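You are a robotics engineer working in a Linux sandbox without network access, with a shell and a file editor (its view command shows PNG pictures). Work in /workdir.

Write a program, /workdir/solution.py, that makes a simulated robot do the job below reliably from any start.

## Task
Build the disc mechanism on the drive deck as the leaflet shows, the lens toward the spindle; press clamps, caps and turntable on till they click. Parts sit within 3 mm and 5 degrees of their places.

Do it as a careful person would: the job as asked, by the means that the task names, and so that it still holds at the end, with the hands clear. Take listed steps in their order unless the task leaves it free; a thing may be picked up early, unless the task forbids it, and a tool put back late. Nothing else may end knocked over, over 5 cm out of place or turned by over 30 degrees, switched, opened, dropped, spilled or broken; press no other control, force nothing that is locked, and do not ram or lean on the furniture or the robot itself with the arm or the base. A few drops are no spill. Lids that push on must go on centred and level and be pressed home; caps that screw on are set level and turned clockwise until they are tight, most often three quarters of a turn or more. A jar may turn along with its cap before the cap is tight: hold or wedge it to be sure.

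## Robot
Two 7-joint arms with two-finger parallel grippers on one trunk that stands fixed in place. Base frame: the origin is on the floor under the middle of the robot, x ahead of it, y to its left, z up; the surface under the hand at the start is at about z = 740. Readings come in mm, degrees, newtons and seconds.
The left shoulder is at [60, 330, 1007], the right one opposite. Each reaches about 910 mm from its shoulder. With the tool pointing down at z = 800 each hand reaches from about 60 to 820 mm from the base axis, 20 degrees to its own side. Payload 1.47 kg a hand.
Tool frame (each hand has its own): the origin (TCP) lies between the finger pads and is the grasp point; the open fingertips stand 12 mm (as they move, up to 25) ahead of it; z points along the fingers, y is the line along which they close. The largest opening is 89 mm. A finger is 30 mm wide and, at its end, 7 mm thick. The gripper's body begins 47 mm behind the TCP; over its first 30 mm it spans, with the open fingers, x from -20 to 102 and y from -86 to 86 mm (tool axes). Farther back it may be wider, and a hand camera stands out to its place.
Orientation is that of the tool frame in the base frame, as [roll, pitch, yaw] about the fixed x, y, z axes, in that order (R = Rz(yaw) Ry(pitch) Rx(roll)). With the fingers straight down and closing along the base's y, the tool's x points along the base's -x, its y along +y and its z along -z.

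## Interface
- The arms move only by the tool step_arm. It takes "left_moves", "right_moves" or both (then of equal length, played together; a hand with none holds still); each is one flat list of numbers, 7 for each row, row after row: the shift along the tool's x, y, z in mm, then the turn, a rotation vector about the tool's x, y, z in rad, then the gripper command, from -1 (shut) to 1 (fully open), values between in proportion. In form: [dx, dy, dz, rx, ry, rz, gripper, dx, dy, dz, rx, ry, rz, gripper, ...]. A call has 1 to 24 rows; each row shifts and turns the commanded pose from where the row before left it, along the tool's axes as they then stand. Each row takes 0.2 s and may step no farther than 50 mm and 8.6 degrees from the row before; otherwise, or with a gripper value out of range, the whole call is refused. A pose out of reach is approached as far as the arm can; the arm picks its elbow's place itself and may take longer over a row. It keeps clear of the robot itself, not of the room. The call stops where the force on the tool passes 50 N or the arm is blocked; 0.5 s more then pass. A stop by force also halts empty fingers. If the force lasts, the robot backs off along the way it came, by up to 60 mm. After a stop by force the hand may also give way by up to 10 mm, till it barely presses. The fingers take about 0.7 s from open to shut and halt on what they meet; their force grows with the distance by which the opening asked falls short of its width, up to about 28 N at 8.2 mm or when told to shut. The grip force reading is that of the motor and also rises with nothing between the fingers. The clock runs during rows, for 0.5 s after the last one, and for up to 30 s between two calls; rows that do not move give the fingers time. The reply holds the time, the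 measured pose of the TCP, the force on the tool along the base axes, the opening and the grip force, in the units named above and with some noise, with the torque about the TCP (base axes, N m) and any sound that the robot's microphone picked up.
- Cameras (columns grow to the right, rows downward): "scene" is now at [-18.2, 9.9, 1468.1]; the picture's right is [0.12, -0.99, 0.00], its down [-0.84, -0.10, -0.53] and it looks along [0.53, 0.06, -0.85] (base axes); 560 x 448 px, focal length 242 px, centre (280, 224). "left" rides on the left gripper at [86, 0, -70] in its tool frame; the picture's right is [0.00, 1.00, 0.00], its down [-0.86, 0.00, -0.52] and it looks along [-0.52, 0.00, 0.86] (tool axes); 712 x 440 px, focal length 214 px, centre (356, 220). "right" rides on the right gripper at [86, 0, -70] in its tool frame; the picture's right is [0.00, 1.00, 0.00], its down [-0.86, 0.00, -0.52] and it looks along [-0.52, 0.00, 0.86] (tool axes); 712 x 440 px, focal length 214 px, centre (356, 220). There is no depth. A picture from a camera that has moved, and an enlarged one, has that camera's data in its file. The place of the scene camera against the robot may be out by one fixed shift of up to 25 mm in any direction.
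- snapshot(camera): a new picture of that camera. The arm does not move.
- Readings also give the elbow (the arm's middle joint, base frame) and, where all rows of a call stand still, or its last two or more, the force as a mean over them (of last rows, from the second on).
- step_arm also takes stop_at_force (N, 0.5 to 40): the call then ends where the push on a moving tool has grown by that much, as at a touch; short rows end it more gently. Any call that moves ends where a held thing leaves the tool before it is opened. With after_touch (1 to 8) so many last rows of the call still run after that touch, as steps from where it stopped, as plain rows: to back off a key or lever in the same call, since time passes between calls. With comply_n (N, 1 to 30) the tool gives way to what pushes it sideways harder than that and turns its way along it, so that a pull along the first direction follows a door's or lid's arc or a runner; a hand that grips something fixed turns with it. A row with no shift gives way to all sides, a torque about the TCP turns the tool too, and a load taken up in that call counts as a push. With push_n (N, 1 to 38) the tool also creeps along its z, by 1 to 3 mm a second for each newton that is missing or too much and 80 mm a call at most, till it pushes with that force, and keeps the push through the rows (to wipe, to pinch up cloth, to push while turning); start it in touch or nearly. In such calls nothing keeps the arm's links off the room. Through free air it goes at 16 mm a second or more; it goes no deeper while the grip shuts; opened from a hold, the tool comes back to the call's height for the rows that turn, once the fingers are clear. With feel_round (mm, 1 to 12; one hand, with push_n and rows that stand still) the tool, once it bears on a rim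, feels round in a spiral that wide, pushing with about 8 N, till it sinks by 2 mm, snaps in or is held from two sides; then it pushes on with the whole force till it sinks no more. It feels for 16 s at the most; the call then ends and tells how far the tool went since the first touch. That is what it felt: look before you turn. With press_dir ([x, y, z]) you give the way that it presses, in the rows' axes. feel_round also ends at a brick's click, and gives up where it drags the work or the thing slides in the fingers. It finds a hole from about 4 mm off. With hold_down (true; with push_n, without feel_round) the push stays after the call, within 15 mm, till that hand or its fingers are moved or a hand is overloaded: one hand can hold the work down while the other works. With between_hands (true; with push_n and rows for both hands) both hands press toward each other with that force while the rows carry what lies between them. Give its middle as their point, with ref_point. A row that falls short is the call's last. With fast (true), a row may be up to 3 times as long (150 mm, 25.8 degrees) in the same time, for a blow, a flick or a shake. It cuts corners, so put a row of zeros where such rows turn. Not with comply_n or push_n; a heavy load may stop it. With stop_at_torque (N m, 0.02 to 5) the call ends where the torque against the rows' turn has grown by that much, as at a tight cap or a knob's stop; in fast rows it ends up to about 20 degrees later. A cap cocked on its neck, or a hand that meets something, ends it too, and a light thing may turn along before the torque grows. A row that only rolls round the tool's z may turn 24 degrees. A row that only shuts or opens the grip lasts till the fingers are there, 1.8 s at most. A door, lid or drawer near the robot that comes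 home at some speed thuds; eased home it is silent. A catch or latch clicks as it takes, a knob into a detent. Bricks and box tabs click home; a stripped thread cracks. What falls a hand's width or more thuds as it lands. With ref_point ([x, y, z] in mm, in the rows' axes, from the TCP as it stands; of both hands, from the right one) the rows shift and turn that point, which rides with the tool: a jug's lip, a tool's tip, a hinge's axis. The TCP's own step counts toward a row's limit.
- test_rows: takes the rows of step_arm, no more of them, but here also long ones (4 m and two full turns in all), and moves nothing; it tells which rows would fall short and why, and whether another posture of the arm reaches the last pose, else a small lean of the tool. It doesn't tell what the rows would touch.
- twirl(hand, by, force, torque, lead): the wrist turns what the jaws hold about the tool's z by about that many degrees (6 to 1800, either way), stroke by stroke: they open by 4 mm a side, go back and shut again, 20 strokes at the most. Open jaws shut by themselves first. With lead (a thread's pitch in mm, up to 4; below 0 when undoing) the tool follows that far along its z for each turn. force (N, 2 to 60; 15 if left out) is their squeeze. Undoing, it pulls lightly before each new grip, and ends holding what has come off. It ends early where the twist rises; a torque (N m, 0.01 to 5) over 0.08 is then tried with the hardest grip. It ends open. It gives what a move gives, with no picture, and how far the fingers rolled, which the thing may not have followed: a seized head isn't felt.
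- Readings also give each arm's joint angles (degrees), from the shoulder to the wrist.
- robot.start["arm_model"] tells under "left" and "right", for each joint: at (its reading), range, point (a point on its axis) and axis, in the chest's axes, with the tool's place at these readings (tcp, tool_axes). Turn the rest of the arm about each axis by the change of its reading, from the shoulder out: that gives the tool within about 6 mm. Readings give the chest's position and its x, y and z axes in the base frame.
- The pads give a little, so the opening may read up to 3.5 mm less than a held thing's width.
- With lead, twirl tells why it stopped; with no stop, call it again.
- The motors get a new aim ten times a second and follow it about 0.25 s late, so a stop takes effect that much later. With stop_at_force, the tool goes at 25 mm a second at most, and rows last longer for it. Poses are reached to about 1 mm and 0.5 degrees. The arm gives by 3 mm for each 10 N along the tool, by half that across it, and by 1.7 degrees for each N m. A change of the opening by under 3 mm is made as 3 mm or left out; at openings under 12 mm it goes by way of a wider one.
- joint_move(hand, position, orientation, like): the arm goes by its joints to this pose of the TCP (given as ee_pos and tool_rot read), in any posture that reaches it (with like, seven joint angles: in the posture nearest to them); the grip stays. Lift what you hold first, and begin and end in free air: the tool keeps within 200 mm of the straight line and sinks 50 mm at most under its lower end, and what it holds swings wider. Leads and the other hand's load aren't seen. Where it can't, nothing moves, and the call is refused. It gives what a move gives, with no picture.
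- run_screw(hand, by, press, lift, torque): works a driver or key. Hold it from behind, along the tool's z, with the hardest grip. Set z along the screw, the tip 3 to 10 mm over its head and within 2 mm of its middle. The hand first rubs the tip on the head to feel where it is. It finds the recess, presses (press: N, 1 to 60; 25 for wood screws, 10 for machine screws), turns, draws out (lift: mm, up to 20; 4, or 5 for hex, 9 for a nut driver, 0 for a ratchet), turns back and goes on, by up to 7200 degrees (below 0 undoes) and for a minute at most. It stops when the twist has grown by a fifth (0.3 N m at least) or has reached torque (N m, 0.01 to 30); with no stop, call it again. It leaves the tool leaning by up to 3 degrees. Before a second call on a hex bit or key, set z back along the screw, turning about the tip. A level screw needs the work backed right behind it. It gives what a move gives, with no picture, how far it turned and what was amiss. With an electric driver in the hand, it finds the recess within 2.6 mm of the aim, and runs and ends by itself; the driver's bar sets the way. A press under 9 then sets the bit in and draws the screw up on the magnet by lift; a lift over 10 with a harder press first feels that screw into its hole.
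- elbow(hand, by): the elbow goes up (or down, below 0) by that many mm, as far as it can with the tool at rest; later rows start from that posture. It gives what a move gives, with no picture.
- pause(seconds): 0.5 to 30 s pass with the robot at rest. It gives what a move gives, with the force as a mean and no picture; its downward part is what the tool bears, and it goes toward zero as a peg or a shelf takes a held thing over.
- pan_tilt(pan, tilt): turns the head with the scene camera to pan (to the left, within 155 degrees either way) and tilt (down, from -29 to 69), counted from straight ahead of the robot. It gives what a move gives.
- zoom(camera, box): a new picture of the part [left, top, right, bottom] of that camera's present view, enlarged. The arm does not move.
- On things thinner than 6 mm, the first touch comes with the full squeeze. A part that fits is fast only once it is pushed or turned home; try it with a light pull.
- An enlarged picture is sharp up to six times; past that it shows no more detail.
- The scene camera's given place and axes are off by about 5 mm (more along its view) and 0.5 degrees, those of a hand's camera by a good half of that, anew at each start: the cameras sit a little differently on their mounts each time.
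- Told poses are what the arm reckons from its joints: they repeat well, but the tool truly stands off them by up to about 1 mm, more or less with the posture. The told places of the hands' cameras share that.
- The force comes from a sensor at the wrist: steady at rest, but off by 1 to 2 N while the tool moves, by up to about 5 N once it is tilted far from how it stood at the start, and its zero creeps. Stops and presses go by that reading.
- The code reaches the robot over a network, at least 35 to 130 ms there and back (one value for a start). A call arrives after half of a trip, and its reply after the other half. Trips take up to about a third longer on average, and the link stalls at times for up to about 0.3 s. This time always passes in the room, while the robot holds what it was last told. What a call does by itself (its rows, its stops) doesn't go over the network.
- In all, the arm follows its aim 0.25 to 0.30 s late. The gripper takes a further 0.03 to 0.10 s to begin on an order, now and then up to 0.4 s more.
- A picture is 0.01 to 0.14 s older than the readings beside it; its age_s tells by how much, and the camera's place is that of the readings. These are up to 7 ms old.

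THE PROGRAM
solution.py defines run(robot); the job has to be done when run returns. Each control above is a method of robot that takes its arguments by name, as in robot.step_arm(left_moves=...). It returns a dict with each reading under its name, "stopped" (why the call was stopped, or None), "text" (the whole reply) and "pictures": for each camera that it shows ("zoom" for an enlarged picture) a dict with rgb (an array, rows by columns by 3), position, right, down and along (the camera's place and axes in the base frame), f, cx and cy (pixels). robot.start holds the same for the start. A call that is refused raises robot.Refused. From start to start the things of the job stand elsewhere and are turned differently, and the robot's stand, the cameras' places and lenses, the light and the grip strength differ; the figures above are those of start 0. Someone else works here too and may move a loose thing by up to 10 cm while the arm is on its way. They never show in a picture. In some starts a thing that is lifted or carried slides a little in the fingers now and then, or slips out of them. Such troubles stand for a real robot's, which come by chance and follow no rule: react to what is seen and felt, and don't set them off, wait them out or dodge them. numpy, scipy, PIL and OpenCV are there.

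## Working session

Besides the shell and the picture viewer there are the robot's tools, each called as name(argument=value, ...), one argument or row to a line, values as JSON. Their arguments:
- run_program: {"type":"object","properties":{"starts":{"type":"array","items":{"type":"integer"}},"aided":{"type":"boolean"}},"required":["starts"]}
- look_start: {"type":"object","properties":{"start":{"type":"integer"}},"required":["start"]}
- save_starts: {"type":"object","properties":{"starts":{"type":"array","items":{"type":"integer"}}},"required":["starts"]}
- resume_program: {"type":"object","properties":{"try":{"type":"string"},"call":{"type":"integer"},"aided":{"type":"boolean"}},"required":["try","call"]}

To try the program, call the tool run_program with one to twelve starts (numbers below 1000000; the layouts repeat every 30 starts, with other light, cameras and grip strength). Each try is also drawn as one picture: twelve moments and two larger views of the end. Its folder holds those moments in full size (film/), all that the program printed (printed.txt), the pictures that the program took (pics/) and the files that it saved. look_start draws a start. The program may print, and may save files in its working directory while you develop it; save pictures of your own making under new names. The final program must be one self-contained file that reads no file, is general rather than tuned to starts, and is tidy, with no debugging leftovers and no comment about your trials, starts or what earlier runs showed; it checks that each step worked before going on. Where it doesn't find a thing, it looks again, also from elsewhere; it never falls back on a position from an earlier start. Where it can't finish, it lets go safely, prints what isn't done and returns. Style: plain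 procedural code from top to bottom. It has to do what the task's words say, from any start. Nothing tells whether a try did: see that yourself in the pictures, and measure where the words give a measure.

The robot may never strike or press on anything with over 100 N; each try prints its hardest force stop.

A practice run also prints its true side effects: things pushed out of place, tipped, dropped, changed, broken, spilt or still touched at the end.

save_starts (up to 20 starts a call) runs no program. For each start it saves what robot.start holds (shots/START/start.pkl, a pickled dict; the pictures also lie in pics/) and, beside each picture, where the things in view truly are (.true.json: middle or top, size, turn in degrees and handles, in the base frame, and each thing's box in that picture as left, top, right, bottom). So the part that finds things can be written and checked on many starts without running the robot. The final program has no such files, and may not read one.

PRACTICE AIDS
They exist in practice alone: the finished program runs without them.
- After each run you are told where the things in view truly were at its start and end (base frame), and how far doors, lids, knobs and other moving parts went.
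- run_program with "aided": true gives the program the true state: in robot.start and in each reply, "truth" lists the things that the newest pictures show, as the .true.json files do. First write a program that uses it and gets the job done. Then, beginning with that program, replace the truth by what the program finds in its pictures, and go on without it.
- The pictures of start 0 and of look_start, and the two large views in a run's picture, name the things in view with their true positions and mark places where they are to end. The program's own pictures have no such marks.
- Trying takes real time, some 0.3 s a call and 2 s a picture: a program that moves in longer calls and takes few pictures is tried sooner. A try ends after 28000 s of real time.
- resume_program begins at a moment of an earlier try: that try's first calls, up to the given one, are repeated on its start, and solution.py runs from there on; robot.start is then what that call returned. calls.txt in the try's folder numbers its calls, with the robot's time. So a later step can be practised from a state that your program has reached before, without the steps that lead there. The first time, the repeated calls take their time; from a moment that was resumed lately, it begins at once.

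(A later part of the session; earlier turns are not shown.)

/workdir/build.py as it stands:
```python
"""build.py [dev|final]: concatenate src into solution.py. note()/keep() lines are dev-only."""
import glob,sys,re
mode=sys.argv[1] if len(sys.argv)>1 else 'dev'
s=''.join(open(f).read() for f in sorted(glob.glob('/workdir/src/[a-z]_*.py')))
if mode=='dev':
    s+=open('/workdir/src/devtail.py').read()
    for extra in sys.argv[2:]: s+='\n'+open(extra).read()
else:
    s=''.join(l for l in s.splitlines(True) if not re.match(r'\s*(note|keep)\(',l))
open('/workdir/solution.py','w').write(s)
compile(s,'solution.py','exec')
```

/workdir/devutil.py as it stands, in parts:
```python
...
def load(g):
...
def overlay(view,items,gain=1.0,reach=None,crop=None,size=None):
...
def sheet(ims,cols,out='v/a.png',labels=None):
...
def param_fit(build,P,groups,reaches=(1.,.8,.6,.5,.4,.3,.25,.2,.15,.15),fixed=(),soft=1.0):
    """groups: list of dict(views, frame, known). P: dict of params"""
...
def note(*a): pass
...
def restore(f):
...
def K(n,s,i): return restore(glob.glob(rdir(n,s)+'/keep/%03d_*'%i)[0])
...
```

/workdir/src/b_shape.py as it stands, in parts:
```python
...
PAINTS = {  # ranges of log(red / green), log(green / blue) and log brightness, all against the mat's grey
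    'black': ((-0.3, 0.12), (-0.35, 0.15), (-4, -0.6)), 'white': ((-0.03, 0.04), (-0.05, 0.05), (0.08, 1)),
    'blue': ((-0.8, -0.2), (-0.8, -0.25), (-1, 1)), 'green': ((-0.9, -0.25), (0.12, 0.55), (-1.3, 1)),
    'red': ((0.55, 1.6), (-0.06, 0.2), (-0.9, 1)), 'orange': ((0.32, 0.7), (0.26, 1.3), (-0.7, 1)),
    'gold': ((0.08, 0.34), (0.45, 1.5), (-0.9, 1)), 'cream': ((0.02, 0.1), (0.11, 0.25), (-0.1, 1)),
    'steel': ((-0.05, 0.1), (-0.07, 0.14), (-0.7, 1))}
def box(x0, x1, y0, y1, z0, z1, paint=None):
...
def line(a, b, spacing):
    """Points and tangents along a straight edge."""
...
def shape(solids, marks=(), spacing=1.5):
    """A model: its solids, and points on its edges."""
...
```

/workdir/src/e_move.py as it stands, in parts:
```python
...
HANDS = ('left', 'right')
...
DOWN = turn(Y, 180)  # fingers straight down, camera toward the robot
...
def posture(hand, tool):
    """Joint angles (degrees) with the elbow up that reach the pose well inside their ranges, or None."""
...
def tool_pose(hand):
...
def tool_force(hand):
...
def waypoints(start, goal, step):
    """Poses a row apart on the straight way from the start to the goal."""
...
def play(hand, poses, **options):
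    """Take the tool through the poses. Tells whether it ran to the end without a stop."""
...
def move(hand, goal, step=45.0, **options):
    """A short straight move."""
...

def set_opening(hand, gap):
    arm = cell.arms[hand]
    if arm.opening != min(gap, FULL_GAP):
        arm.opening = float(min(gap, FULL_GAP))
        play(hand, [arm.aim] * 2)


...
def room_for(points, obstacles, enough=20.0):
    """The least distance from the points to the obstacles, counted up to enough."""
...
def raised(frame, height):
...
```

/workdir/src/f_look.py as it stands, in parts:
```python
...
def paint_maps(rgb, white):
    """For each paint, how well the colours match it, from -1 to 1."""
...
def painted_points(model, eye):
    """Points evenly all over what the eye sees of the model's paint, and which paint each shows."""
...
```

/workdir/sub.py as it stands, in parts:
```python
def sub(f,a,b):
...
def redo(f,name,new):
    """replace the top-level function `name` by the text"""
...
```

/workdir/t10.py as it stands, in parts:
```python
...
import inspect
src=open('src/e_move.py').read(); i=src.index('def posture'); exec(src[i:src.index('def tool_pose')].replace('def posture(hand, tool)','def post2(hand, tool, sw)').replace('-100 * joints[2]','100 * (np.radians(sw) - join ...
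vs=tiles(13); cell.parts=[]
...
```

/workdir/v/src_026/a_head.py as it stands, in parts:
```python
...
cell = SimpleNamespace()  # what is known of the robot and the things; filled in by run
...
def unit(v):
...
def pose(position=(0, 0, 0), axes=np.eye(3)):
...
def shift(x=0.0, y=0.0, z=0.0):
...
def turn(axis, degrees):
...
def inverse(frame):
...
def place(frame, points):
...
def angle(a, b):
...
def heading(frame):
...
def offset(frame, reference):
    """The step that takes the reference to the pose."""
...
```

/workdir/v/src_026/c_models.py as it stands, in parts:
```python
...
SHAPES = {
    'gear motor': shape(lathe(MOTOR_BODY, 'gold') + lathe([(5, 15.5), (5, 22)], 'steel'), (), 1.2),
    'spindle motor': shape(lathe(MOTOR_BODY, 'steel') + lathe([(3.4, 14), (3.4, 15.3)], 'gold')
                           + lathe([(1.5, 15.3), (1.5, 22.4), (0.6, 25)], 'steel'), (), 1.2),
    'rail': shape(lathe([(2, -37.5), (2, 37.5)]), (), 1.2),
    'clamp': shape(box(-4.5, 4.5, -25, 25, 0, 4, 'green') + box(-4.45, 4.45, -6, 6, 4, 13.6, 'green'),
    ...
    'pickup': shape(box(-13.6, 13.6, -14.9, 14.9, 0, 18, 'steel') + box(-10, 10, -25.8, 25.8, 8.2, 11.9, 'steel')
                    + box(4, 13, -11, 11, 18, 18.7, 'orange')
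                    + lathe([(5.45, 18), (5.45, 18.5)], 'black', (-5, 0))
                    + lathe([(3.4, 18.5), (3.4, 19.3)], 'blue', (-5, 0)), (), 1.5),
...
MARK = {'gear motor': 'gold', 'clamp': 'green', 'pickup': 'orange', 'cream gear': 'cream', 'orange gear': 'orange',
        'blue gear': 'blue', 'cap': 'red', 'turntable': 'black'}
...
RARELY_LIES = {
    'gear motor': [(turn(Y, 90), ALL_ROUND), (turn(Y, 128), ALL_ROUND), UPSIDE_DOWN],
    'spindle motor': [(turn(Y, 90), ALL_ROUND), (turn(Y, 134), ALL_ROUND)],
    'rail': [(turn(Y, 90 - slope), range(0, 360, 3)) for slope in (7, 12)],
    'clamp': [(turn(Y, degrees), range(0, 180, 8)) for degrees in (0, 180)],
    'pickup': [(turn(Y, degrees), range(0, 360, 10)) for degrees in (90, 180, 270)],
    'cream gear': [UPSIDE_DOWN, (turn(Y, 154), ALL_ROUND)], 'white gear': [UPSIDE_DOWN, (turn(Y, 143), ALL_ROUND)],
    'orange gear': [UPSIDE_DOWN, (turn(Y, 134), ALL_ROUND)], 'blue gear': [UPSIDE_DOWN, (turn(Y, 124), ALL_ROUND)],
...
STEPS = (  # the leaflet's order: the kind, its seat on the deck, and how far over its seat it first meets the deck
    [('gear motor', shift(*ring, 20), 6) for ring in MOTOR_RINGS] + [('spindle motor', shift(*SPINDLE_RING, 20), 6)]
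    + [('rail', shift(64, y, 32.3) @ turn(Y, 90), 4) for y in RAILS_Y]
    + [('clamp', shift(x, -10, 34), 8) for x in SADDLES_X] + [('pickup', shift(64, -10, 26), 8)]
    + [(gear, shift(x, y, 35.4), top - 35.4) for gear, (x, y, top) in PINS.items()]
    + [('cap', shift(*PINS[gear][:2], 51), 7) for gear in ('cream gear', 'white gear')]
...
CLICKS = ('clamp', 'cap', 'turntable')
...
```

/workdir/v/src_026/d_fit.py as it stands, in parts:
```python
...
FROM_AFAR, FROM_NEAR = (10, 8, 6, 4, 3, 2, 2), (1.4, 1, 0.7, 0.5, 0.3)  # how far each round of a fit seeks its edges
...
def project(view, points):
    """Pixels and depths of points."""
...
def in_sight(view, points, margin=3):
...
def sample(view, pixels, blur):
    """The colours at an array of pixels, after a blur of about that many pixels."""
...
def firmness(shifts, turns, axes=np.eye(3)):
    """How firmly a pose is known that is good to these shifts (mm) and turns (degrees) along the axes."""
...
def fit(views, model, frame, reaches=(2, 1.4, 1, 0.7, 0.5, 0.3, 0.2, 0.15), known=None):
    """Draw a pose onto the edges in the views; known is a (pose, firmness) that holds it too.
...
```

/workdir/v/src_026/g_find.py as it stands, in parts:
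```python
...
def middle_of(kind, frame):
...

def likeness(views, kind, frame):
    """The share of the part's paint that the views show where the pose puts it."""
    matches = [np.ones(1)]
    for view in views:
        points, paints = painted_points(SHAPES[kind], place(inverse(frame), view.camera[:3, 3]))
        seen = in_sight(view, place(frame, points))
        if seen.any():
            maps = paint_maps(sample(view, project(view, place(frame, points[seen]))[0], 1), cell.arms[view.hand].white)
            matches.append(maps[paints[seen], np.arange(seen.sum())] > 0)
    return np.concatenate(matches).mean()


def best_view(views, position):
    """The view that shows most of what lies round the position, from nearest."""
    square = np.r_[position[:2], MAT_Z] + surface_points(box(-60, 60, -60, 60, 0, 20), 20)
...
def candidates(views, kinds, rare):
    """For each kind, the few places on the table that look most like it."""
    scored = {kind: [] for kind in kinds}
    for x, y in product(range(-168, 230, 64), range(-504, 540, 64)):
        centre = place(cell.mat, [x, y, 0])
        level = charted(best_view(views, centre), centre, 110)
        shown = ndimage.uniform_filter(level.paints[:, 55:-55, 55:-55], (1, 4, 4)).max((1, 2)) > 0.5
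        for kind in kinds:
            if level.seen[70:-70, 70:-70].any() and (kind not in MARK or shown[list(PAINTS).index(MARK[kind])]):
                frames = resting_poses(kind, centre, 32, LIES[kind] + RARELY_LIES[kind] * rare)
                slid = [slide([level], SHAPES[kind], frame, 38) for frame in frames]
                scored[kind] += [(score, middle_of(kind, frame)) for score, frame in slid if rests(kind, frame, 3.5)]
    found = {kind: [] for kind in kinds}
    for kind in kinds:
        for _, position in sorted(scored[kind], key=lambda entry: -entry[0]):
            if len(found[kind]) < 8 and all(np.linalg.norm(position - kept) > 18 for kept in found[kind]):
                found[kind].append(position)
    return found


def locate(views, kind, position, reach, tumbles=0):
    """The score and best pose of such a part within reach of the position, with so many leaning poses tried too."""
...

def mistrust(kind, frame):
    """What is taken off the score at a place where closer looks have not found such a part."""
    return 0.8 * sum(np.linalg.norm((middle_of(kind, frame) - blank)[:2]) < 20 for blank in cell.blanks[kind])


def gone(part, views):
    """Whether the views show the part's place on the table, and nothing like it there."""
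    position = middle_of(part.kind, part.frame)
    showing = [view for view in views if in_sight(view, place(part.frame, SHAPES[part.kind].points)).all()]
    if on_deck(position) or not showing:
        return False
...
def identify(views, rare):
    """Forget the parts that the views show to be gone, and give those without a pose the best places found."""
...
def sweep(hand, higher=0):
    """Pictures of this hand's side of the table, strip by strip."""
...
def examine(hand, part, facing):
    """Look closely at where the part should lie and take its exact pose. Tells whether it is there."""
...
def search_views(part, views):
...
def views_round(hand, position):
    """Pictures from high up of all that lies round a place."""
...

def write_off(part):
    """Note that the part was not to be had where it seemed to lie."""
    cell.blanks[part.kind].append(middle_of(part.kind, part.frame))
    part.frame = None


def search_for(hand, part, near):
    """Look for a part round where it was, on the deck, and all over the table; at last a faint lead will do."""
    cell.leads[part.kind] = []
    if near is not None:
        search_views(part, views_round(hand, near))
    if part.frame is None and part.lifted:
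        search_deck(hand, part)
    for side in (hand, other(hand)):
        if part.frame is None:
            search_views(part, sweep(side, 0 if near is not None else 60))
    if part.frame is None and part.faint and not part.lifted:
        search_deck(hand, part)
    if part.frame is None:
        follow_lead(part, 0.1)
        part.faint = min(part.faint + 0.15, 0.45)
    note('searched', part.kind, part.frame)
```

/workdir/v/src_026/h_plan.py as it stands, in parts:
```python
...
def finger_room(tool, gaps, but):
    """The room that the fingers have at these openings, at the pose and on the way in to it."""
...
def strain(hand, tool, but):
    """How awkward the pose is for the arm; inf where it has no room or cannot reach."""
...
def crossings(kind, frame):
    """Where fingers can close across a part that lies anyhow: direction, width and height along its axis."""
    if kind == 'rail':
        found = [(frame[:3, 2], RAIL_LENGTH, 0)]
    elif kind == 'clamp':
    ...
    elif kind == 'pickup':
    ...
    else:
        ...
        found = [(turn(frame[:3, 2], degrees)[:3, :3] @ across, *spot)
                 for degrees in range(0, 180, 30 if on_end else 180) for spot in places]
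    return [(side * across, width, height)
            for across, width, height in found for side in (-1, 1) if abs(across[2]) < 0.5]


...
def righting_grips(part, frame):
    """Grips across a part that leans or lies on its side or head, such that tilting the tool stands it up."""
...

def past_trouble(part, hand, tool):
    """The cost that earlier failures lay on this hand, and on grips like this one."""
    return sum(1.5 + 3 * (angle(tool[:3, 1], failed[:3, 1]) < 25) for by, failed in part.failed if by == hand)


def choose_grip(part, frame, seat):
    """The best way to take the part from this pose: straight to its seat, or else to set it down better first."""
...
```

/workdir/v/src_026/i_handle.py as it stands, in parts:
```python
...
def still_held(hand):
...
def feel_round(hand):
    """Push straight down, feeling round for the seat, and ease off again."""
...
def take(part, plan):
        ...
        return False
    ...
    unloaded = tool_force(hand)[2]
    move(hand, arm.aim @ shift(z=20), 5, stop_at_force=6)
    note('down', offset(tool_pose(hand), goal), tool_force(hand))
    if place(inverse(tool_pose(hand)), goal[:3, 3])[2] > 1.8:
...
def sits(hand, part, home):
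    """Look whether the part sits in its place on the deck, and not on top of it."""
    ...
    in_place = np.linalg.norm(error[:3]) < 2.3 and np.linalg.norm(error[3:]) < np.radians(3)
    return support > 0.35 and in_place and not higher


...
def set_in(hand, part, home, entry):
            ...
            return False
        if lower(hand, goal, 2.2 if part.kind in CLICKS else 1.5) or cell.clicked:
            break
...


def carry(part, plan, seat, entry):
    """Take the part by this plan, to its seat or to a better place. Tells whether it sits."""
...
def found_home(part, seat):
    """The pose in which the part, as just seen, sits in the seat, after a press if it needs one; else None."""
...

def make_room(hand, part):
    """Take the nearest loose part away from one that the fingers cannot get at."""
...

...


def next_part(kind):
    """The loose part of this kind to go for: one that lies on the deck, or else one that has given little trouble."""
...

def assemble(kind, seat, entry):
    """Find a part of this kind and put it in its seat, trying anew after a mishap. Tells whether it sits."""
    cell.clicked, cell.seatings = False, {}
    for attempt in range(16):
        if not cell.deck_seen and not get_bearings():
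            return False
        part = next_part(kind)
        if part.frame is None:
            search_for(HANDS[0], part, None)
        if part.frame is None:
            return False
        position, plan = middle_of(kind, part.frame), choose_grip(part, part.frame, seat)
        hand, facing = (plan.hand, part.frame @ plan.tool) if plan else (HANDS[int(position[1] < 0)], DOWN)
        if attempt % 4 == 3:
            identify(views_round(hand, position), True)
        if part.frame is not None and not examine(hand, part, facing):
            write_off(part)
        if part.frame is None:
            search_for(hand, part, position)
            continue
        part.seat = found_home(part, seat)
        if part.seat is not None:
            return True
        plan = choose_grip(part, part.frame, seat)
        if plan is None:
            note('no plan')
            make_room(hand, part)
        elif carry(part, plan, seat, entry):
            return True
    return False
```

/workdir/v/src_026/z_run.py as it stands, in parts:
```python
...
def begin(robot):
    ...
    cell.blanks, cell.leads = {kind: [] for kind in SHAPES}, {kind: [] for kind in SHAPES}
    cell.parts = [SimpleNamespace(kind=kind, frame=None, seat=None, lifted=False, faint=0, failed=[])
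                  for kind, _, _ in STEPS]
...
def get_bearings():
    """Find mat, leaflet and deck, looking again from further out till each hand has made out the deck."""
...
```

```bash
cd /workdir && for d in runs/019_start10 runs/020_start40 runs/024_start31 runs/026_start61 runs/017_start1; do echo $d; grep "candidate rail" $d/log.txt | head -9 | awk '$4>2 {print "  ",$1,$4,$5,$6,$7,$8,$9,$10,$12}'; done; echo; for f in runs/02[456]_*/log.txt; do awk -v f=${f:5:11} '/ lowered /{h[n++]=$5} / STEP /{for(i=0;i<n;i++) print $3,h[i]; n=0}' $f; done | python3 -c "
import sys,collections,numpy as np
d=collections.defaultdict(list)
for l in sys.stdin:
    k,h=l.split(); d[k].append(float(h))
for k,v in d.items(): print(k,len(v),dict(sorted(collections.Counter(np.round(v).astype(int).tolist()).items())))
"
cat > /tmp/v1.py <<'EOF'
import sys; sys.path.insert(0,'/workdir')
from devutil import *
d=K(26,47,23); arm=cell.arms['right']; part=arm.holds
t=tool_pose('right'); loc=inverse(cell.deck)@t@arm.grip; print(loc[:3,3],heading(inverse(cell.deck)@t))
g=cell.deck@shift(*(np.array([-88,-45,20]) if loc[0,3]<0 else np.array([86.8,38,20]))-loc[:3,3])@inverse(cell.deck)@t
print(finger_room(g,(24,),part))
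sheet([v.rgb for v in d['views']],2)
EOF
python3 /tmp/v1.py
```

```text
runs/019_start10
   245/c82/k8 4.53 pose([649.36 -37.16 741.90] z[0.10 0.99 0.00] False
   245/c82/k8 4.17 pose([343.56 -390.83 749.90] z[0.98 0.21 0.00] False
   245/c82/k8 3.64 pose([298.38 -79.50 741.90] z[-0.26 0.97 0.00] False
   245/c82/k8 2.89 pose([407.69 361.57 741.90] z[1.00 0.00 0.00] False
   245/c82/k8 2.71 pose([638.30 334.39 741.90] z[1.00 0.00 0.00] False
   546/c254/k38 5.37 pose([568.90 -88.29 749.90] z[0.99 0.10 0.00] False
   546/c254/k38 3.46 pose([587.37 -86.14 749.90] z[0.99 0.16 0.00] True
   546/c254/k38 2.18 pose([289.38 -73.30 741.90] z[-0.21 0.98 0.00] False
   546/c254/k38 2.18 pose([293.47 -90.01 741.90] z[-0.16 0.99 0.00] False
runs/020_start40
   214/c82/k8 3.86 pose([345.49 -393.65 749.90] z[0.97 0.26 0.00] False
   214/c82/k8 3.73 pose([298.35 -79.01 741.90] z[-0.26 0.97 0.00] False
   214/c82/k8 3.59 pose([654.72 -32.69 741.90] z[0.10 0.99 0.00] False
   214/c82/k8 2.37 pose([483.54 -378.61 749.90] z[0.63 0.78 0.00] False
   214/c82/k8 2.09 pose([685.98 74.47 741.90] z[-0.10 0.99 0.00] False
   635/c245/k40 3.03 pose([300.23 -69.14 746.46] z[-0.31 0.94 0.12] True
   695/c261/k45 3.51 pose([650.56 -31.21 741.90] z[0.10 0.99 0.00] False
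runs/024_start31
   330/c82/k8 6.62 pose([754.22 -225.40 749.90] z[0.89 0.45 0.00] False
   403/c105/k13 3.18 pose([636.61 -388.39 746.46] z[0.10 0.99 0.12] False
   403/c105/k13 2.22 pose([537.87 -264.69 749.90] z[-0.71 0.71 0.00] True
runs/026_start61
   343/c82/k8 6.16 pose([754.15 -227.24 749.90] z[0.89 0.45 0.00] False
runs/017_start1
   130/c76/k8 6.21 pose([754.30 -225.37 749.90] z[0.89 0.45 0.00] False
   130/c76/k8 4.65 pose([641.03 -384.70 746.46] z[0.21 0.97 0.12] False

gear 63 {-1: 1, 0: 37, 1: 9, 2: 2, 3: 7, 4: 7}
spindle 30 {0: 23, 1: 1, 3: 3, 4: 3}
rail 64 {-2: 1, -1: 39, 0: 21, 2: 2, 3: 1}
clamp 58 {0: 1, 1: 49, 2: 7, 6: 1}
pickup 28 {0: 25, 1: 2, 4: 1}
cream 28 {0: 25, 1: 3}
orange 30 {-1: 1, 0: 22, 1: 4, 2: 3}
white 28 {-1: 1, 0: 21, 1: 4, 23: 1, 24: 1}
blue 28 {-2: 1, -1: 2, 0: 25}
cap 56 {-1: 1, 0: 3, 1: 38, 3: 1, 4: 5, 5: 5, 6: 3}
turntable 30 {0: 1, 1: 18, 2: 4, 8: 1, 9: 6}
[88.616433   24.8539419  34.42632848] 148.67137076746732
(np.float64(0.9704284465848083), np.float64(8.15238630120325))
```

View /workdir/v/a.png

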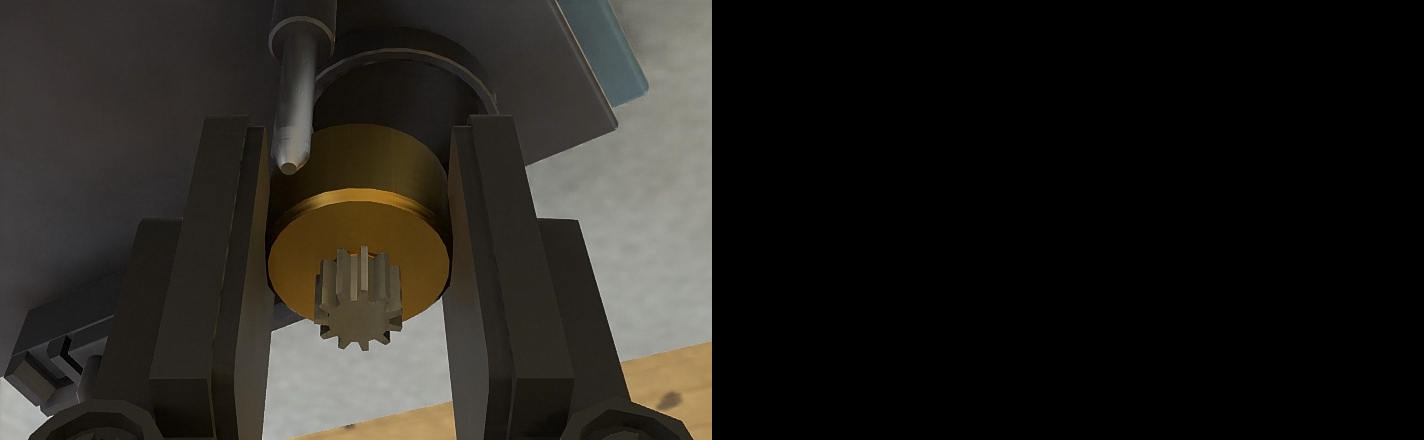

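```bash
cd /workdir && export OMP_NUM_THREADS=1 OPENBLAS_NUM_THREADS=1 && cat > /tmp/v1.py <<'EOF'
import sys; sys.path.insert(0,'/workdir')
from devutil import *
RARELY_LIES['pickup']+= [(turn(X,d),range(0,360,10)) for d in (90,270)]
groups=[]
for i,p in ((71,(528,-391,757)),(73,(550,-362,774))):
    d=K(26,44,i); vs=d['views']
    s,r=locate(vs,'pickup',np.array(p,float),16); f,q=fit(vs,SHAPES['pickup'],r,known=(r,firmness(2,5))); print(s,q,middle_of('pickup',f),f[2,:3],d['position'])
    groups.append(dict(views=vs,frame=f,known=(f,firmness(2,3))))
def b(p): return shape(SHAPES['pickup'].solids+box(-p.x,p.x,p.a,p.b,p.z,8.2,'steel')+box(-p.x,p.x,-p.a,-p.b,p.z,8.2,'steel'),(),1.5)
P,M=param_fit(b,dict(x=10,a=23.3,b=25.3,z=3.3),groups)
sheet([overlay(v,[(M,g['frame'])],reach=.3,crop=1.2,size=350) for g in groups for v in g['views']],4)
EOF
python3 /tmp/v1.py
```

```text
3.8223295659868595 0.3392212351032062 [ 528.32331    -392.29052561  758.72588467] [-0.09299006  0.01229039  0.99559118] [ 507.60546931 -401.98319926  757.65      ]
5.3744089890141975 0.4869321870206271 [ 550.32533434 -363.11758895  774.05216467] [0.0029068  0.99997287 0.00676894] [ 550.86690539 -362.56736146  773.84353631]
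x=10.11 a=23.04 b=25.33 z=3.94 | q 0.44
```

View /workdir/v/a.png

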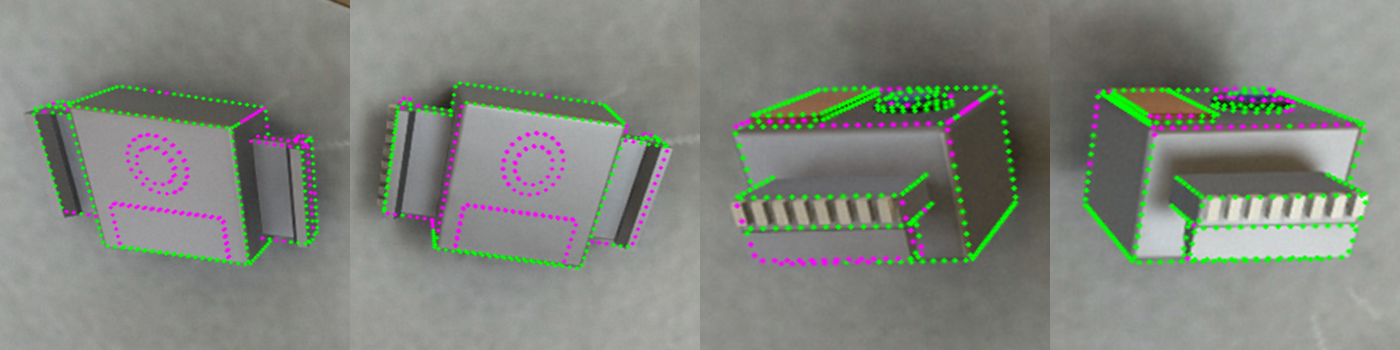

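```bash
cd /workdir && export OMP_NUM_THREADS=1 OPENBLAS_NUM_THREADS=1 && cat > /tmp/e4.py <<'EOF'
import sys; sys.path.insert(0,'/workdir')
from sub import *
sub('c_models.py',"""                    + box(4, 13, -11, 11, 18, 18.7, 'orange')
""","""                    + box(-10, 10, 23, 25.3, 4, 8.2, 'steel') + box(-10, 10, -23, -25.3, 4, 8.2, 'steel')
                    + box(4, 13, -11, 11, 18, 18.7, 'orange')
""")
sub('c_models.py',"""    'pickup': [(turn(Y, degrees), range(0, 360, 10)) for degrees in (90, 180, 270)],
""","""    'pickup': [(turn(*tilt), range(0, 360, 10)) for tilt in ((X, 90), (X, 270), (Y, 90), (Y, 176), (Y, 270))],
""")
redo('g_find.py','likeness','''
def likeness(views, kind, frame):
    """The share of the part's paint, or of its telling paint alone, that the views show where the pose puts it."""
    matches, telling = [True], []
    for view in views:
        points, paints = painted_points(SHAPES[kind], place(inverse(frame), view.camera[:3, 3]))
        seen = in_sight(view, place(frame, points))
        if seen.any():
            maps = paint_maps(sample(view, project(view, place(frame, points[seen]))[0], 1), cell.arms[view.hand].white)
            match = maps[paints[seen], np.arange(seen.sum())] > 0
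            matches.extend(match)
            telling.extend(match[np.array(list(PAINTS))[paints[seen]] == MARK.get(kind, '')])
    return np.mean(telling if len(telling) > 5 * len(views) else matches)
''')
EOF
python3 /tmp/e4.py && cat > t26.py <<'EOF'
"""pickup: examine / placed views with the current model"""
from devutil import *
for n,s,i,p in ((26,44,71,(528,-391,757)),(26,44,73,(550,-362,774))):
    d=K(n,s,i); vs=d['views']
    sc,r=locate(vs,'pickup',np.array(p,float),16); f,q=fit(vs,SHAPES['pickup'],r,known=(r,firmness(2,5))); print('%.1f %.2f'%(sc,q),f[2,:3].round(2),likeness(vs,'pickup',f), likeness(vs,'pickup',f@shift(z=18)@turn(X,180)))
out={'examine':[],'placed':[],'held':[]}
for f in sorted(glob.glob('runs/02[56]_*/keep/*')):
    if not f.endswith(('examine.pkl','placed.pkl','held.pkl')) or '026_start44' in f: continue
    d=pickle.load(open(f,'rb'))
    if d['kind']!='pickup': continue
    d=restore(f); vs=d['views']
    if d['tag']=='examine':
        sc,r=locate(vs,'pickup',d['position'],16); fr,q=fit(vs,SHAPES['pickup'],r,known=(r,firmness(2,5)))
        out['examine'].append('%.1f/%.2f/L%.2f/t%.1f'%(sc,q,likeness(vs,'pickup',fr),angle(fr[:3,2],Z)))
    else:
        fr,q=fit(vs,SHAPES['pickup'],d['frame'],FROM_NEAR,(d['frame'],firmness(.5,1)))
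        out[d['tag']].append('%.2f/L%.2f/d%.1f'%(q,likeness(vs,'pickup',fr),np.linalg.norm(offset(fr,d['frame'])[:3])))
for k,v in out.items(): print(k,' '.join(v))
EOF
python3 t26.py
```

```text
5.8 0.47 [-0.09 -0.   -1.  ] 0.9491525423728814 0.0
5.4 0.48 [-0.  1.  0.] 0.9444444444444444 0.8715596330275229
examine 6.4/0.62/L1.00/t0.9 8.3/0.56/L1.00/t4.7 7.3/0.53/L0.58/t1.1 7.8/0.50/L1.00/t21.2 7.2/0.46/L0.85/t1.8 7.4/0.55/L0.96/t1.1 8.2/0.55/L0.96/t3.3 7.0/0.53/L0.97/t3.9 7.2/0.57/L1.00/t3.8 7.0/0.52/L0.90/t1.4 7.3/0.46/L0.52/t2.0 7.3/0.64/L0.93/t0.6 7.8/0.65/L1.00/t0.8 8.2/0.53/L0.69/t4.2 6.7/0.67/L1.00/t21.5 6.2/0.65/L0.96/t0.7 8.1/0.57/L1.00/t3.4 7.3/0.43/L0.93/t4.9 2.1/0.23/L0.81/t87.5 7.3/0.62/L0.85/t0.8 7.8/0.48/L1.00/t3.6 7.7/0.48/L0.63/t1.9 7.7/0.55/L0.93/t3.4
placed 0.83/L1.00/d0.1 0.89/L1.00/d0.0 0.87/L1.00/d0.1 0.88/L1.00/d0.1 0.84/L1.00/d0.2 0.87/L1.00/d0.2 0.81/L1.00/d0.1 0.87/L1.00/d0.3 0.81/L1.00/d0.1 0.80/L1.00/d0.3 0.81/L1.00/d0.2 0.86/L1.00/d0.1 0.88/L1.00/d0.4 0.83/L1.00/d0.1 0.91/L1.00/d0.2 0.89/L0.93/d0.2 0.79/L1.00/d0.2 0.87/L0.93/d0.1 0.88/L1.00/d0.1 0.82/L1.00/d0.2 0.85/L1.00/d0.0 0.85/L0.93/d0.1 0.78/L0.69/d0.1 0.79/L1.00/d0.1 0.87/L1.00/d0.0 0.88/L1.00/d0.3 0.85/L1.00/d0.1 0.87/L1.00/d0.2 0.90/L1.00/d0.0 0.88/L1.00/d0.2 0.79/L1.00/d0.0 0.88/L1.00/d0.3 0.87/L1.00/d0.1 0.85/L1.00/d0.2 0.86/L1.00/d0.0 0.86/L1.00/d0.1
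held 0.85/L1.00/d0.1 0.82/L0.54/d0.1 0.87/L0.56/d0.2 0.80/L1.00/d0.2 0.85/L1.00/d0.1 0.85/L0.55/d0.2 0.84/L1.00/d0.1 0.83/L0.20/d0.1 0.85/L1.00/d0.3 0.85/L0.91/d0.1 0.87/L0.88/d0.1 0.84/L0.40/d0.1 0.82/L1.00/d0.1 0.88/L0.34/d0.2 0.84/L0.86/d0.1 0.81/L1.00/d0.1 0.80/L1.00/d0.1 0.81/L0.80/d0.1
```

```bash
cd /workdir && export OMP_NUM_THREADS=1 OPENBLAS_NUM_THREADS=1 && cat > /tmp/e5.py <<'EOF'
import sys; sys.path.insert(0,'/workdir')
from sub import *
redo('g_find.py','likeness','''
def likeness(views, kind, frame):
    """How well, from 0 to 1, the views show the part's paints, its telling one above all, where the pose puts them."""
    matches, telling = [True], []
    for view in views:
        points, paints = painted_points(SHAPES[kind], place(inverse(frame), view.camera[:3, 3]))
        seen = in_sight(view, place(frame, points))
        if seen.any():
            maps = paint_maps(sample(view, project(view, place(frame, points[seen]))[0], 1), cell.arms[view.hand].white)
            match = maps[paints[seen], np.arange(seen.sum())] > 0
            matches.extend(match)
            telling.extend(match[np.array(list(PAINTS))[paints[seen]] == MARK.get(kind, '')])
    return np.sqrt(np.mean(matches) * np.mean(telling if len(telling) > 5 * len(views) else matches))
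''')
sub('g_find.py',"""            if level.seen[70:-70, 70:-70].any() and (kind not in MARK or shown[list(PAINTS).index(MARK[kind])]):
""","""            unmarked = kind not in MARK or rare and kind == 'pickup'  # which may lie on its mark
            if level.seen[70:-70, 70:-70].any() and (unmarked or shown[list(PAINTS).index(MARK[kind])]):
""")
redo('g_find.py','mistrust','''
def mistrust(kind, frame):
    """What is taken off the score where closer looks have not found such a part; for a rail, all along that line."""
    blanks = np.reshape(cell.blanks[kind], (-1, 3))
    near = np.linalg.norm((blanks - middle_of(kind, frame))[:, :2], axis=1) < 20
    if kind == 'rail':
        local = place(inverse(frame), blanks)
        near |= np.linalg.norm(local[:, :2], axis=1) < 8 + 0.07 * np.abs(local[:, 2])
    return 0.8 * near.sum()
''')
redo('g_find.py','write_off','''
def write_off(part):
    """Note that the part was not to be had where it seemed to lie."""
    cell.blanks[part.kind].append(middle_of(part.kind, part.frame))
    part.frame = None
''')
sub('g_find.py',"def search_for(hand, part, near):","def search_for(hand, part):")
sub('g_find.py',"""    if near is not None:
        search_views(part, views_round(hand, near))
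""","""    if part.missed_at is not None:
        search_views(part, views_round(hand, part.missed_at))
""")
sub('g_find.py',"sweep(side, 0 if near is not None else 60))","sweep(side, 60 if part.missed_at is None or part.faint else 0))")
sub('z_run.py',"lifted=False, faint=0, failed=[])","lifted=False, missed_at=None, faint=0, failed=[])")
sub('e_move.py',"def set_opening(hand, gap):",'''def creep(hand, goal, slow):
    """A straight move, slow over so many last mm, that ends at a touch."""
    aim = cell.arms[hand].aim
    near = pose(slow * unit(aim[:3, 3] - goal[:3, 3])) @ goal
    play(hand, waypoints(aim, near, 4) + waypoints(near, goal, 1), stop_at_force=6)


def set_opening(hand, gap):''')
sub('i_handle.py',"    move(hand, arm.aim @ shift(z=20), 5, stop_at_force=6)\n","    creep(hand, arm.aim @ shift(z=20), 4)\n")
redo('i_handle.py','lower','''
def lower(hand, goal, entry):
    """Lower the held part onto its seat, feeling round where it stands on a rim. Tells whether it is down."""
    arm, kind = cell.arms[hand], cell.arms[hand].holds.kind

    def height():
        return tool_pose(hand)[2, 3] - goal[2, 3]

    creep(hand, raised(arm.aim, -height() - 2), min(entry + 2, 7))
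    note('lowered', offset(tool_pose(hand), goal), tool_force(hand))
    if height() > (2.6 if kind in CLICKS else 1.5) and still_held(hand) and kind != 'rail':
        feel_round(hand)
        note('felt', offset(tool_pose(hand), goal))
    return height() < (2 if kind == 'rail' else 3) and np.linalg.norm(offset(tool_pose(hand), goal)[:2]) < 4.5
''')
sub('i_handle.py',"lower(hand, goal, 2.2 if part.kind in CLICKS else 1.5)","lower(hand, goal, entry)")
sub('i_handle.py',"""    return support > 0.35 and in_place and not higher
""","""    right_way_round = part.kind != 'pickup' or likeness(views, part.kind, frame) > 0.25
    return support > 0.35 and in_place and right_way_round and not higher
""")
redo('i_handle.py','make_room','''
def room_from(neighbour, points):
    return room_for(points, [(SHAPES[neighbour.kind], neighbour.frame)], 60)


def loose_neighbours(part):
    """The loose parts close to this one, the nearest first."""
    points = place(part.frame, SHAPES[part.kind].points)
    loose = [each for each in cell.parts if each is not part and each.seat is None and each.frame is not None]
    return sorted((each for each in loose if room_from(each, points) < 45), key=lambda each: room_from(each, points))


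def overhangs(neighbour, part):
    """Whether lifting the part would tip the neighbour over."""
    points = place(part.frame, SHAPES[part.kind].points)
    rooms = [room_from(neighbour, points + height * Z) for height in range(0, 24, 2)]
    return min(rooms) < min(rooms[0], 0) - 0.8


def move_aside(hand, part):
    """Set a part that is in the way down on a free place."""
    plan = choose_grip(part, part.frame, None) if examine(hand, part, cell.arms[hand].aim) else None
    if plan:
        carry(part, plan, None, 0)
''')
redo('i_handle.py','assemble','''
def assemble(kind, seat, entry):
    """Find a part of this kind and put it in its seat, trying anew after a mishap. Tells whether it sits."""
    cell.clicked, cell.seatings = False, {}
    for attempt in range(24):
        if not cell.deck_seen and not get_bearings():
            return False
        part = next_part(kind)
        if part.frame is None:
            search_for(HANDS[0], part)
        if part.frame is None:
            return False
        position, plan = middle_of(kind, part.frame), choose_grip(part, part.frame, seat)
        hand, facing = (plan.hand, part.frame @ plan.tool) if plan else (HANDS[int(position[1] < 0)], DOWN)
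        if attempt % 4 == 3:
            identify(views_round(hand, position), True)
        if part.frame is not None and not examine(hand, part, facing):
            write_off(part)
        if part.frame is None:
            part.missed_at = position if part.missed_at is None else part.missed_at
            search_for(hand, part)
            continue
        part.missed_at = None
        if np.linalg.norm(middle_of(kind, part.frame) - position) > 20:  # seen only at the pictures' edge
            continue
        part.seat = found_home(part, seat)
        if part.seat is not None:
            return True
        plan = choose_grip(part, part.frame, seat)
        in_the_way = [each for each in loose_neighbours(part) if not plan or attempt % 3 < 2 and overhangs(each, part)]
        note('no plan' if not plan else 'planned', [each.kind for each in in_the_way])
        if in_the_way:
            move_aside(hand, in_the_way[attempt // 2 % len(in_the_way)])
        elif plan and carry(part, plan, seat, entry):
            return True
    return False
''')
sub('h_plan.py',"""                 for degrees in range(0, 180, 30 if on_end else 180) for spot in places]
""","""                 for degrees in (range(0, 180, 30) if on_end else (0, -20, 20)) for spot in places]
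        if kind in ('cap', 'gear motor'):
            found.append((frame[:3, 2], round(SHAPES[kind].high[2]), SHAPES[kind].middle[2]))
""")
redo('h_plan.py','past_trouble','''
def past_trouble(part, hand, tool):
    """The cost that earlier failures lay on this hand, and on grips that are turned or as deep as this one."""
    return sum(1.5 + 3 * (angle(tool[:3, 1], failed[:3, 1]) < 25) + 1.2 * (abs(tool[2, 3] - failed[2, 3]) < 1.2)
               for by, failed in part.failed if by == hand)
''')
EOF
python3 /tmp/e5.py && python3 build.py final && python3 lint.py && python3 unused.py && cat > t27.py <<'EOF'
from devutil import *
for i in (117,):
    d=K(26,65,i+1); cell.seatings={}
    part=[p for p in cell.parts if p.kind=='cap' and p.seat is None][0]; part.failed=[]
    t=time.time(); pl=choose_grip(part,part.frame,STEPS[13][1]); print(time.time()-t, pl and (pl.cost,pl.hand,pl.width,(part.frame@pl.tool).round(2)))
    print(place(inverse(cell.deck),middle_of('cap',part.frame)),place(inverse(cell.leaflet),middle_of('cap',part.frame)))
    gs=sorted(righting_grips(part,part.frame),key=lambda g:g.cost); print(len(gs))
    for g in gs[:200:6]:
        t=part.frame@g.tool; print(g.width,round(g.cost,1),t[:3,2].round(2),np.round(finger_room(t,(g.width,g.width+5),part),1),[round(strain(h,t,part),1) for h in HANDS],[posture(h,t) is not None for h in HANDS])
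EOF
python3 t27.py
```

```text
undefined {}
unused ['run']
longest 120 lines 1980
attrs never read {None}
0.3414170742034912 (np.float64(44.74189918450047), 'left', 12, array([[ 1.1000e-01, -9.9000e-01,  1.0000e-02,  6.8872e+02],
       [-9.9000e-01, -1.1000e-01,  0.0000e+00,  5.4900e+01],
       [-0.0000e+00, -1.0000e-02, -1.0000e+00,  7.7432e+02],
       [ 0.0000e+00,  0.0000e+00,  0.0000e+00,  1.0000e+00]]))
[-118.25148301   71.37742772    7.05301088] [-84.14358461 122.02545915 -36.96640706]
2
12 24.4 [ 0.01  0.   -1.  ] [1.9 1.5] [np.float64(0.8), inf] [True, False]
```

```bash
cd /workdir && cat resume.py x_resume.py
```

```text
"""resume.py RUN START STEPINDEX [extra.py]: build a solution that continues from the kept state before that step"""
import sys,subprocess
from devutil import *
n,s,i=map(int,sys.argv[1:4])
for f in keeps(n,s,'step'):
    d=pickle.load(open(f,'rb'))
    if sum(p.seat is not None for p in d['state']['parts'])==i: break
else: raise SystemExit('no such step')
open('x_resume.py','w').write(f'''
def restore_state(robot):
    begin(robot); d=_pk.load(open({f!r},'rb')); d['state'].pop('reading')
    for h in HANDS: d['state']['arms'][h]=SimpleNamespace(**{{**vars(cell.arms[h]),**vars(d['state']['arms'][h])}})
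    d['state']['parts']=[SimpleNamespace(**{{**vars(a),**vars(b)}}) for a,b in zip(cell.parts,d['state']['parts'])]
    vars(cell).update(d['state']); _CALLS[0]=d.get('call',0)
def run(robot):
    restore_state(robot); build(STEPS[{i}:])
''')
subprocess.run(['python3','build.py','dev','x_resume.py']+sys.argv[4:]); print('try',os.path.basename(rdir(n,s)),'call',d.get('call'))

def restore_state(robot):
    begin(robot); d=_pk.load(open('/workdir/runs/017_start1/keep/009_step.pkl','rb')); d['state'].pop('reading')
    for h in HANDS: d['state']['arms'][h]=SimpleNamespace(**{**vars(cell.arms[h]),**vars(d['state']['arms'][h])})
    d['state']['parts']=[SimpleNamespace(**{**vars(a),**vars(b)}) for a,b in zip(cell.parts,d['state']['parts'])]
    vars(cell).update(d['state']); _CALLS[0]=d.get('call',0)
def run(robot):
    restore_state(robot); build(STEPS[0:])
```

```bash
cd /workdir && sed -i "s/build(STEPS\[{i}:\])/print(len(build(STEPS[{i}:{os.environ.get('END','')}])),'undone')/" resume.py && END=8 python3 resume.py 26 44 7 && END=5 python3 resume.py 26 44 4
```

```text
try 026_start44 call 499
try 026_start44 call 231
```

resume_program(
  try="026_start44",
  call=231,
)

```text
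start 44: the program ran to its end; ended at 426 s after 61 calls; force stops 0; side effects: none; picture: runs/027_start44/film.png
truly, at the start (base frame, mm): drive deck middle [493.0, 68.0, 777.0], turned 168.0 degrees; silver spindle motor middle [543.0, -211.0, 760.0], turned -131.0 degrees; gold gear motor middle [609.0, -441.0, 755.0], turned 160.0 degrees; gold gear motor middle [442.0, -215.0, 759.0], turned -163.0 degrees; large cream gear middle [538.0, 350.0, 752.0], turned 42.0 degrees; white gear middle [391.0, 301.0, 755.0], turned -113.0 degrees; orange gear middle [648.0, 249.0, 755.0], turned 139.0 degrees; small blue gear middle [373.0, 205.0, 753.0], turned -155.0 degrees; steel guide rail middle [581.0, -328.0, 750.0], turned 100.0 degrees; steel guide rail middle [636.0, -235.0, 750.0], turned -115.0 degrees; laser pickup middle [507.0, -401.0, 757.0], turned 112.0 degrees; red gear cap middle [415.0, 251.0, 754.0], turned 89.0 degrees; red gear cap middle [605.0, 216.0, 754.0], turned 180.0 degrees; green rail clamp middle [546.0, -267.0, 752.0], turned 19.0 degrees; green rail clamp middle [419.0, -336.0, 752.0], turned 139.0 degrees; black turntable middle [429.0, 198.0, 755.0], turned 24.0 degrees
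truly, at the end (base frame, mm): drive deck middle [493.0, 68.0, 777.0], turned 168.0 degrees; silver spindle motor middle [494.0, 78.0, 780.0], turned -159.0 degrees; gold gear motor middle [400.0, 50.0, 779.0], turned -32.0 degrees; large cream gear middle [538.0, 350.0, 752.0], turned 42.0 degrees; white gear middle [391.0, 301.0, 755.0], turned -113.0 degrees; orange gear middle [648.0, 249.0, 755.0], turned 139.0 degrees; small blue gear middle [373.0, 205.0, 753.0], turned -155.0 degrees; steel guide rail middle [437.0, 111.0, 780.0], turned 167.0 degrees; steel guide rail middle [429.0, 72.0, 780.0], turned -13.0 degrees; laser pickup middle [545.0, -386.0, 757.0], turned 108.0 degrees; red gear cap middle [415.0, 251.0, 754.0], turned 89.0 degrees; red gear cap middle [605.0, 216.0, 754.0], turned 180.0 degrees; green rail clamp middle [546.0, -267.0, 752.0], turned 19.0 degrees; green rail clamp middle [419.0, -336.0, 752.0], turned 138.0 degrees; black turntable middle [429.0, 198.0, 755.0], turned 24.0 degrees; pale grey work mat middle [548.0, -51.0, 750.0], turned -88.0 degrees
0 undone
```

```bash
cd /workdir && grep -v "candidate\|pressing" runs/027_start44/log.txt | cut -c1-140 | head -30; END=8 python3 resume.py 26 44 7
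```

```text
312/c239/k2 examine rail 0.49 0.14 1.00 pose([586.89 -316.50 749.51] z[0.23 0.97 0.01] h77.5) [-0.66 -0.60 -0.39 | 0.44 -0.09 -1.56] 0
314/c239/k2 examine rail 0.49 0.14 1.00 pose([586.89 -316.50 749.51] z[0.23 0.97 0.01] h77.5) [-0.66 -0.60 -0.39 | 0.44 -0.09 -1.56] 1200
338/c244/k3 searched rail pose([366.39 -203.54 741.90] z[0.10 0.99 0.00] h84.0)
353/c250/k4 examine rail 2.64 0.24 1.00 pose([364.34 -196.97 743.23] z[0.02 1.00 -0.01] h-91.8) [-0.39 -0.10 1.33 | -0.33 0.02 2.04] 0
355/c250/k4 examine rail 2.64 0.24 1.00 pose([364.34 -196.97 743.23] z[0.02 1.00 -0.01] h-91.8) [-0.39 -0.10 1.33 | -0.33 0.02 2.04] 1200
375/c254/k5 searched rail pose([513.95 -364.18 749.90] z[-0.31 0.95 0.00] h108.0)
389/c260/k6 examine rail 4.19 0.42 1.00 pose([514.05 -362.36 749.62] z[-0.27 0.96 -0.07] h-74.7) [0.09 0.98 -0.29 | -4.09 -1.10 0.44] 0
389/c260/k6 planned []
389/c260/k6 plan right 13.64 12.50 True pose([514.29 -363.36 772.62] z[-0.00 0.00 -1.00] h-73.3)
394/c265/k6 last look 0.61 [-0.54 -0.69 -0.00 | 0.02 0.00 0.09]
397/c270/k7 down [-0.05 -0.04 0.48 | -0.16 -0.15 0.01] [-0.80 0.10 0.80]
406/c274/k7 bearing 6.80 [-0.32 -0.22 -3.21 | -0.00 0.00 0.05]
411/c275/k7 gripped 4.10 25.90 [-1.20 0.80 5.80] [0.85 0.06 0.18 | -0.04 -0.22 0.01]
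426/c282/k7 deck 0.67 [0.10 -0.38 0.08 | -0.12 -0.15 0.02]
434/c287/k8 lowered [0.17 0.09 -0.64 | 0.27 -0.09 -0.31] [0.10 0.10 2.50]
438/c292/k8 deck 0.66 [-0.06 0.11 0.26 | -0.15 -0.18 -0.01]
438/c292/k9 rail 0.62 [0.00 0.00] 0.33 0.15
438/c292/k9 STEP rail True
try 026_start44 call 499
```

resume_program(
  try="026_start44",
  call=499,
)

```text
start 44: the program ran to its end; ended at 992 s after 135 calls; force stops 0; side effects: none; picture: runs/028_start44/film.png
truly, at the start (base frame, mm): drive deck middle [493.0, 68.0, 777.0], turned 168.0 degrees; silver spindle motor middle [543.0, -211.0, 760.0], turned -131.0 degrees; gold gear motor middle [609.0, -441.0, 755.0], turned 160.0 degrees; gold gear motor middle [442.0, -215.0, 759.0], turned -163.0 degrees; large cream gear middle [538.0, 350.0, 752.0], turned 42.0 degrees; white gear middle [391.0, 301.0, 755.0], turned -113.0 degrees; orange gear middle [648.0, 249.0, 755.0], turned 139.0 degrees; small blue gear middle [373.0, 205.0, 753.0], turned -155.0 degrees; steel guide rail middle [581.0, -328.0, 750.0], turned 100.0 degrees; steel guide rail middle [636.0, -235.0, 750.0], turned -115.0 degrees; laser pickup middle [507.0, -401.0, 757.0], turned 112.0 degrees; red gear cap middle [415.0, 251.0, 754.0], turned 89.0 degrees; red gear cap middle [605.0, 216.0, 754.0], turned 180.0 degrees; green rail clamp middle [546.0, -267.0, 752.0], turned 19.0 degrees; green rail clamp middle [419.0, -336.0, 752.0], turned 139.0 degrees; black turntable middle [429.0, 198.0, 755.0], turned 24.0 degrees
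truly, at the end (base frame, mm): drive deck middle [493.0, 68.0, 777.0], turned 168.0 degrees; silver spindle motor middle [494.0, 78.0, 780.0], turned -159.0 degrees; gold gear motor middle [400.0, 50.0, 779.0], turned -32.0 degrees; gold gear motor middle [589.0, 92.0, 779.0], turned -114.0 degrees; large cream gear middle [538.0, 350.0, 752.0], turned 42.0 degrees; white gear middle [391.0, 301.0, 755.0], turned -113.0 degrees; orange gear middle [648.0, 249.0, 755.0], turned 139.0 degrees; small blue gear middle [373.0, 205.0, 753.0], turned -155.0 degrees; steel guide rail middle [437.0, 111.0, 780.0], turned 168.0 degrees; steel guide rail middle [429.0, 72.0, 780.0], turned -13.0 degrees; laser pickup middle [433.0, 92.0, 783.0], turned 168.0 degrees; red gear cap middle [415.0, 251.0, 754.0], turned 89.0 degrees; green rail clamp middle [400.0, 99.0, 789.0], turned 167.0 degrees; green rail clamp middle [466.0, 84.0, 789.0], turned 168.0 degrees; black turntable middle [429.0, 198.0, 755.0], turned 24.0 degrees; pale grey work mat middle [548.0, -51.0, 750.0], turned -88.0 degrees
The pickup slipped out of the fingers; looking for it.
0 undone
```

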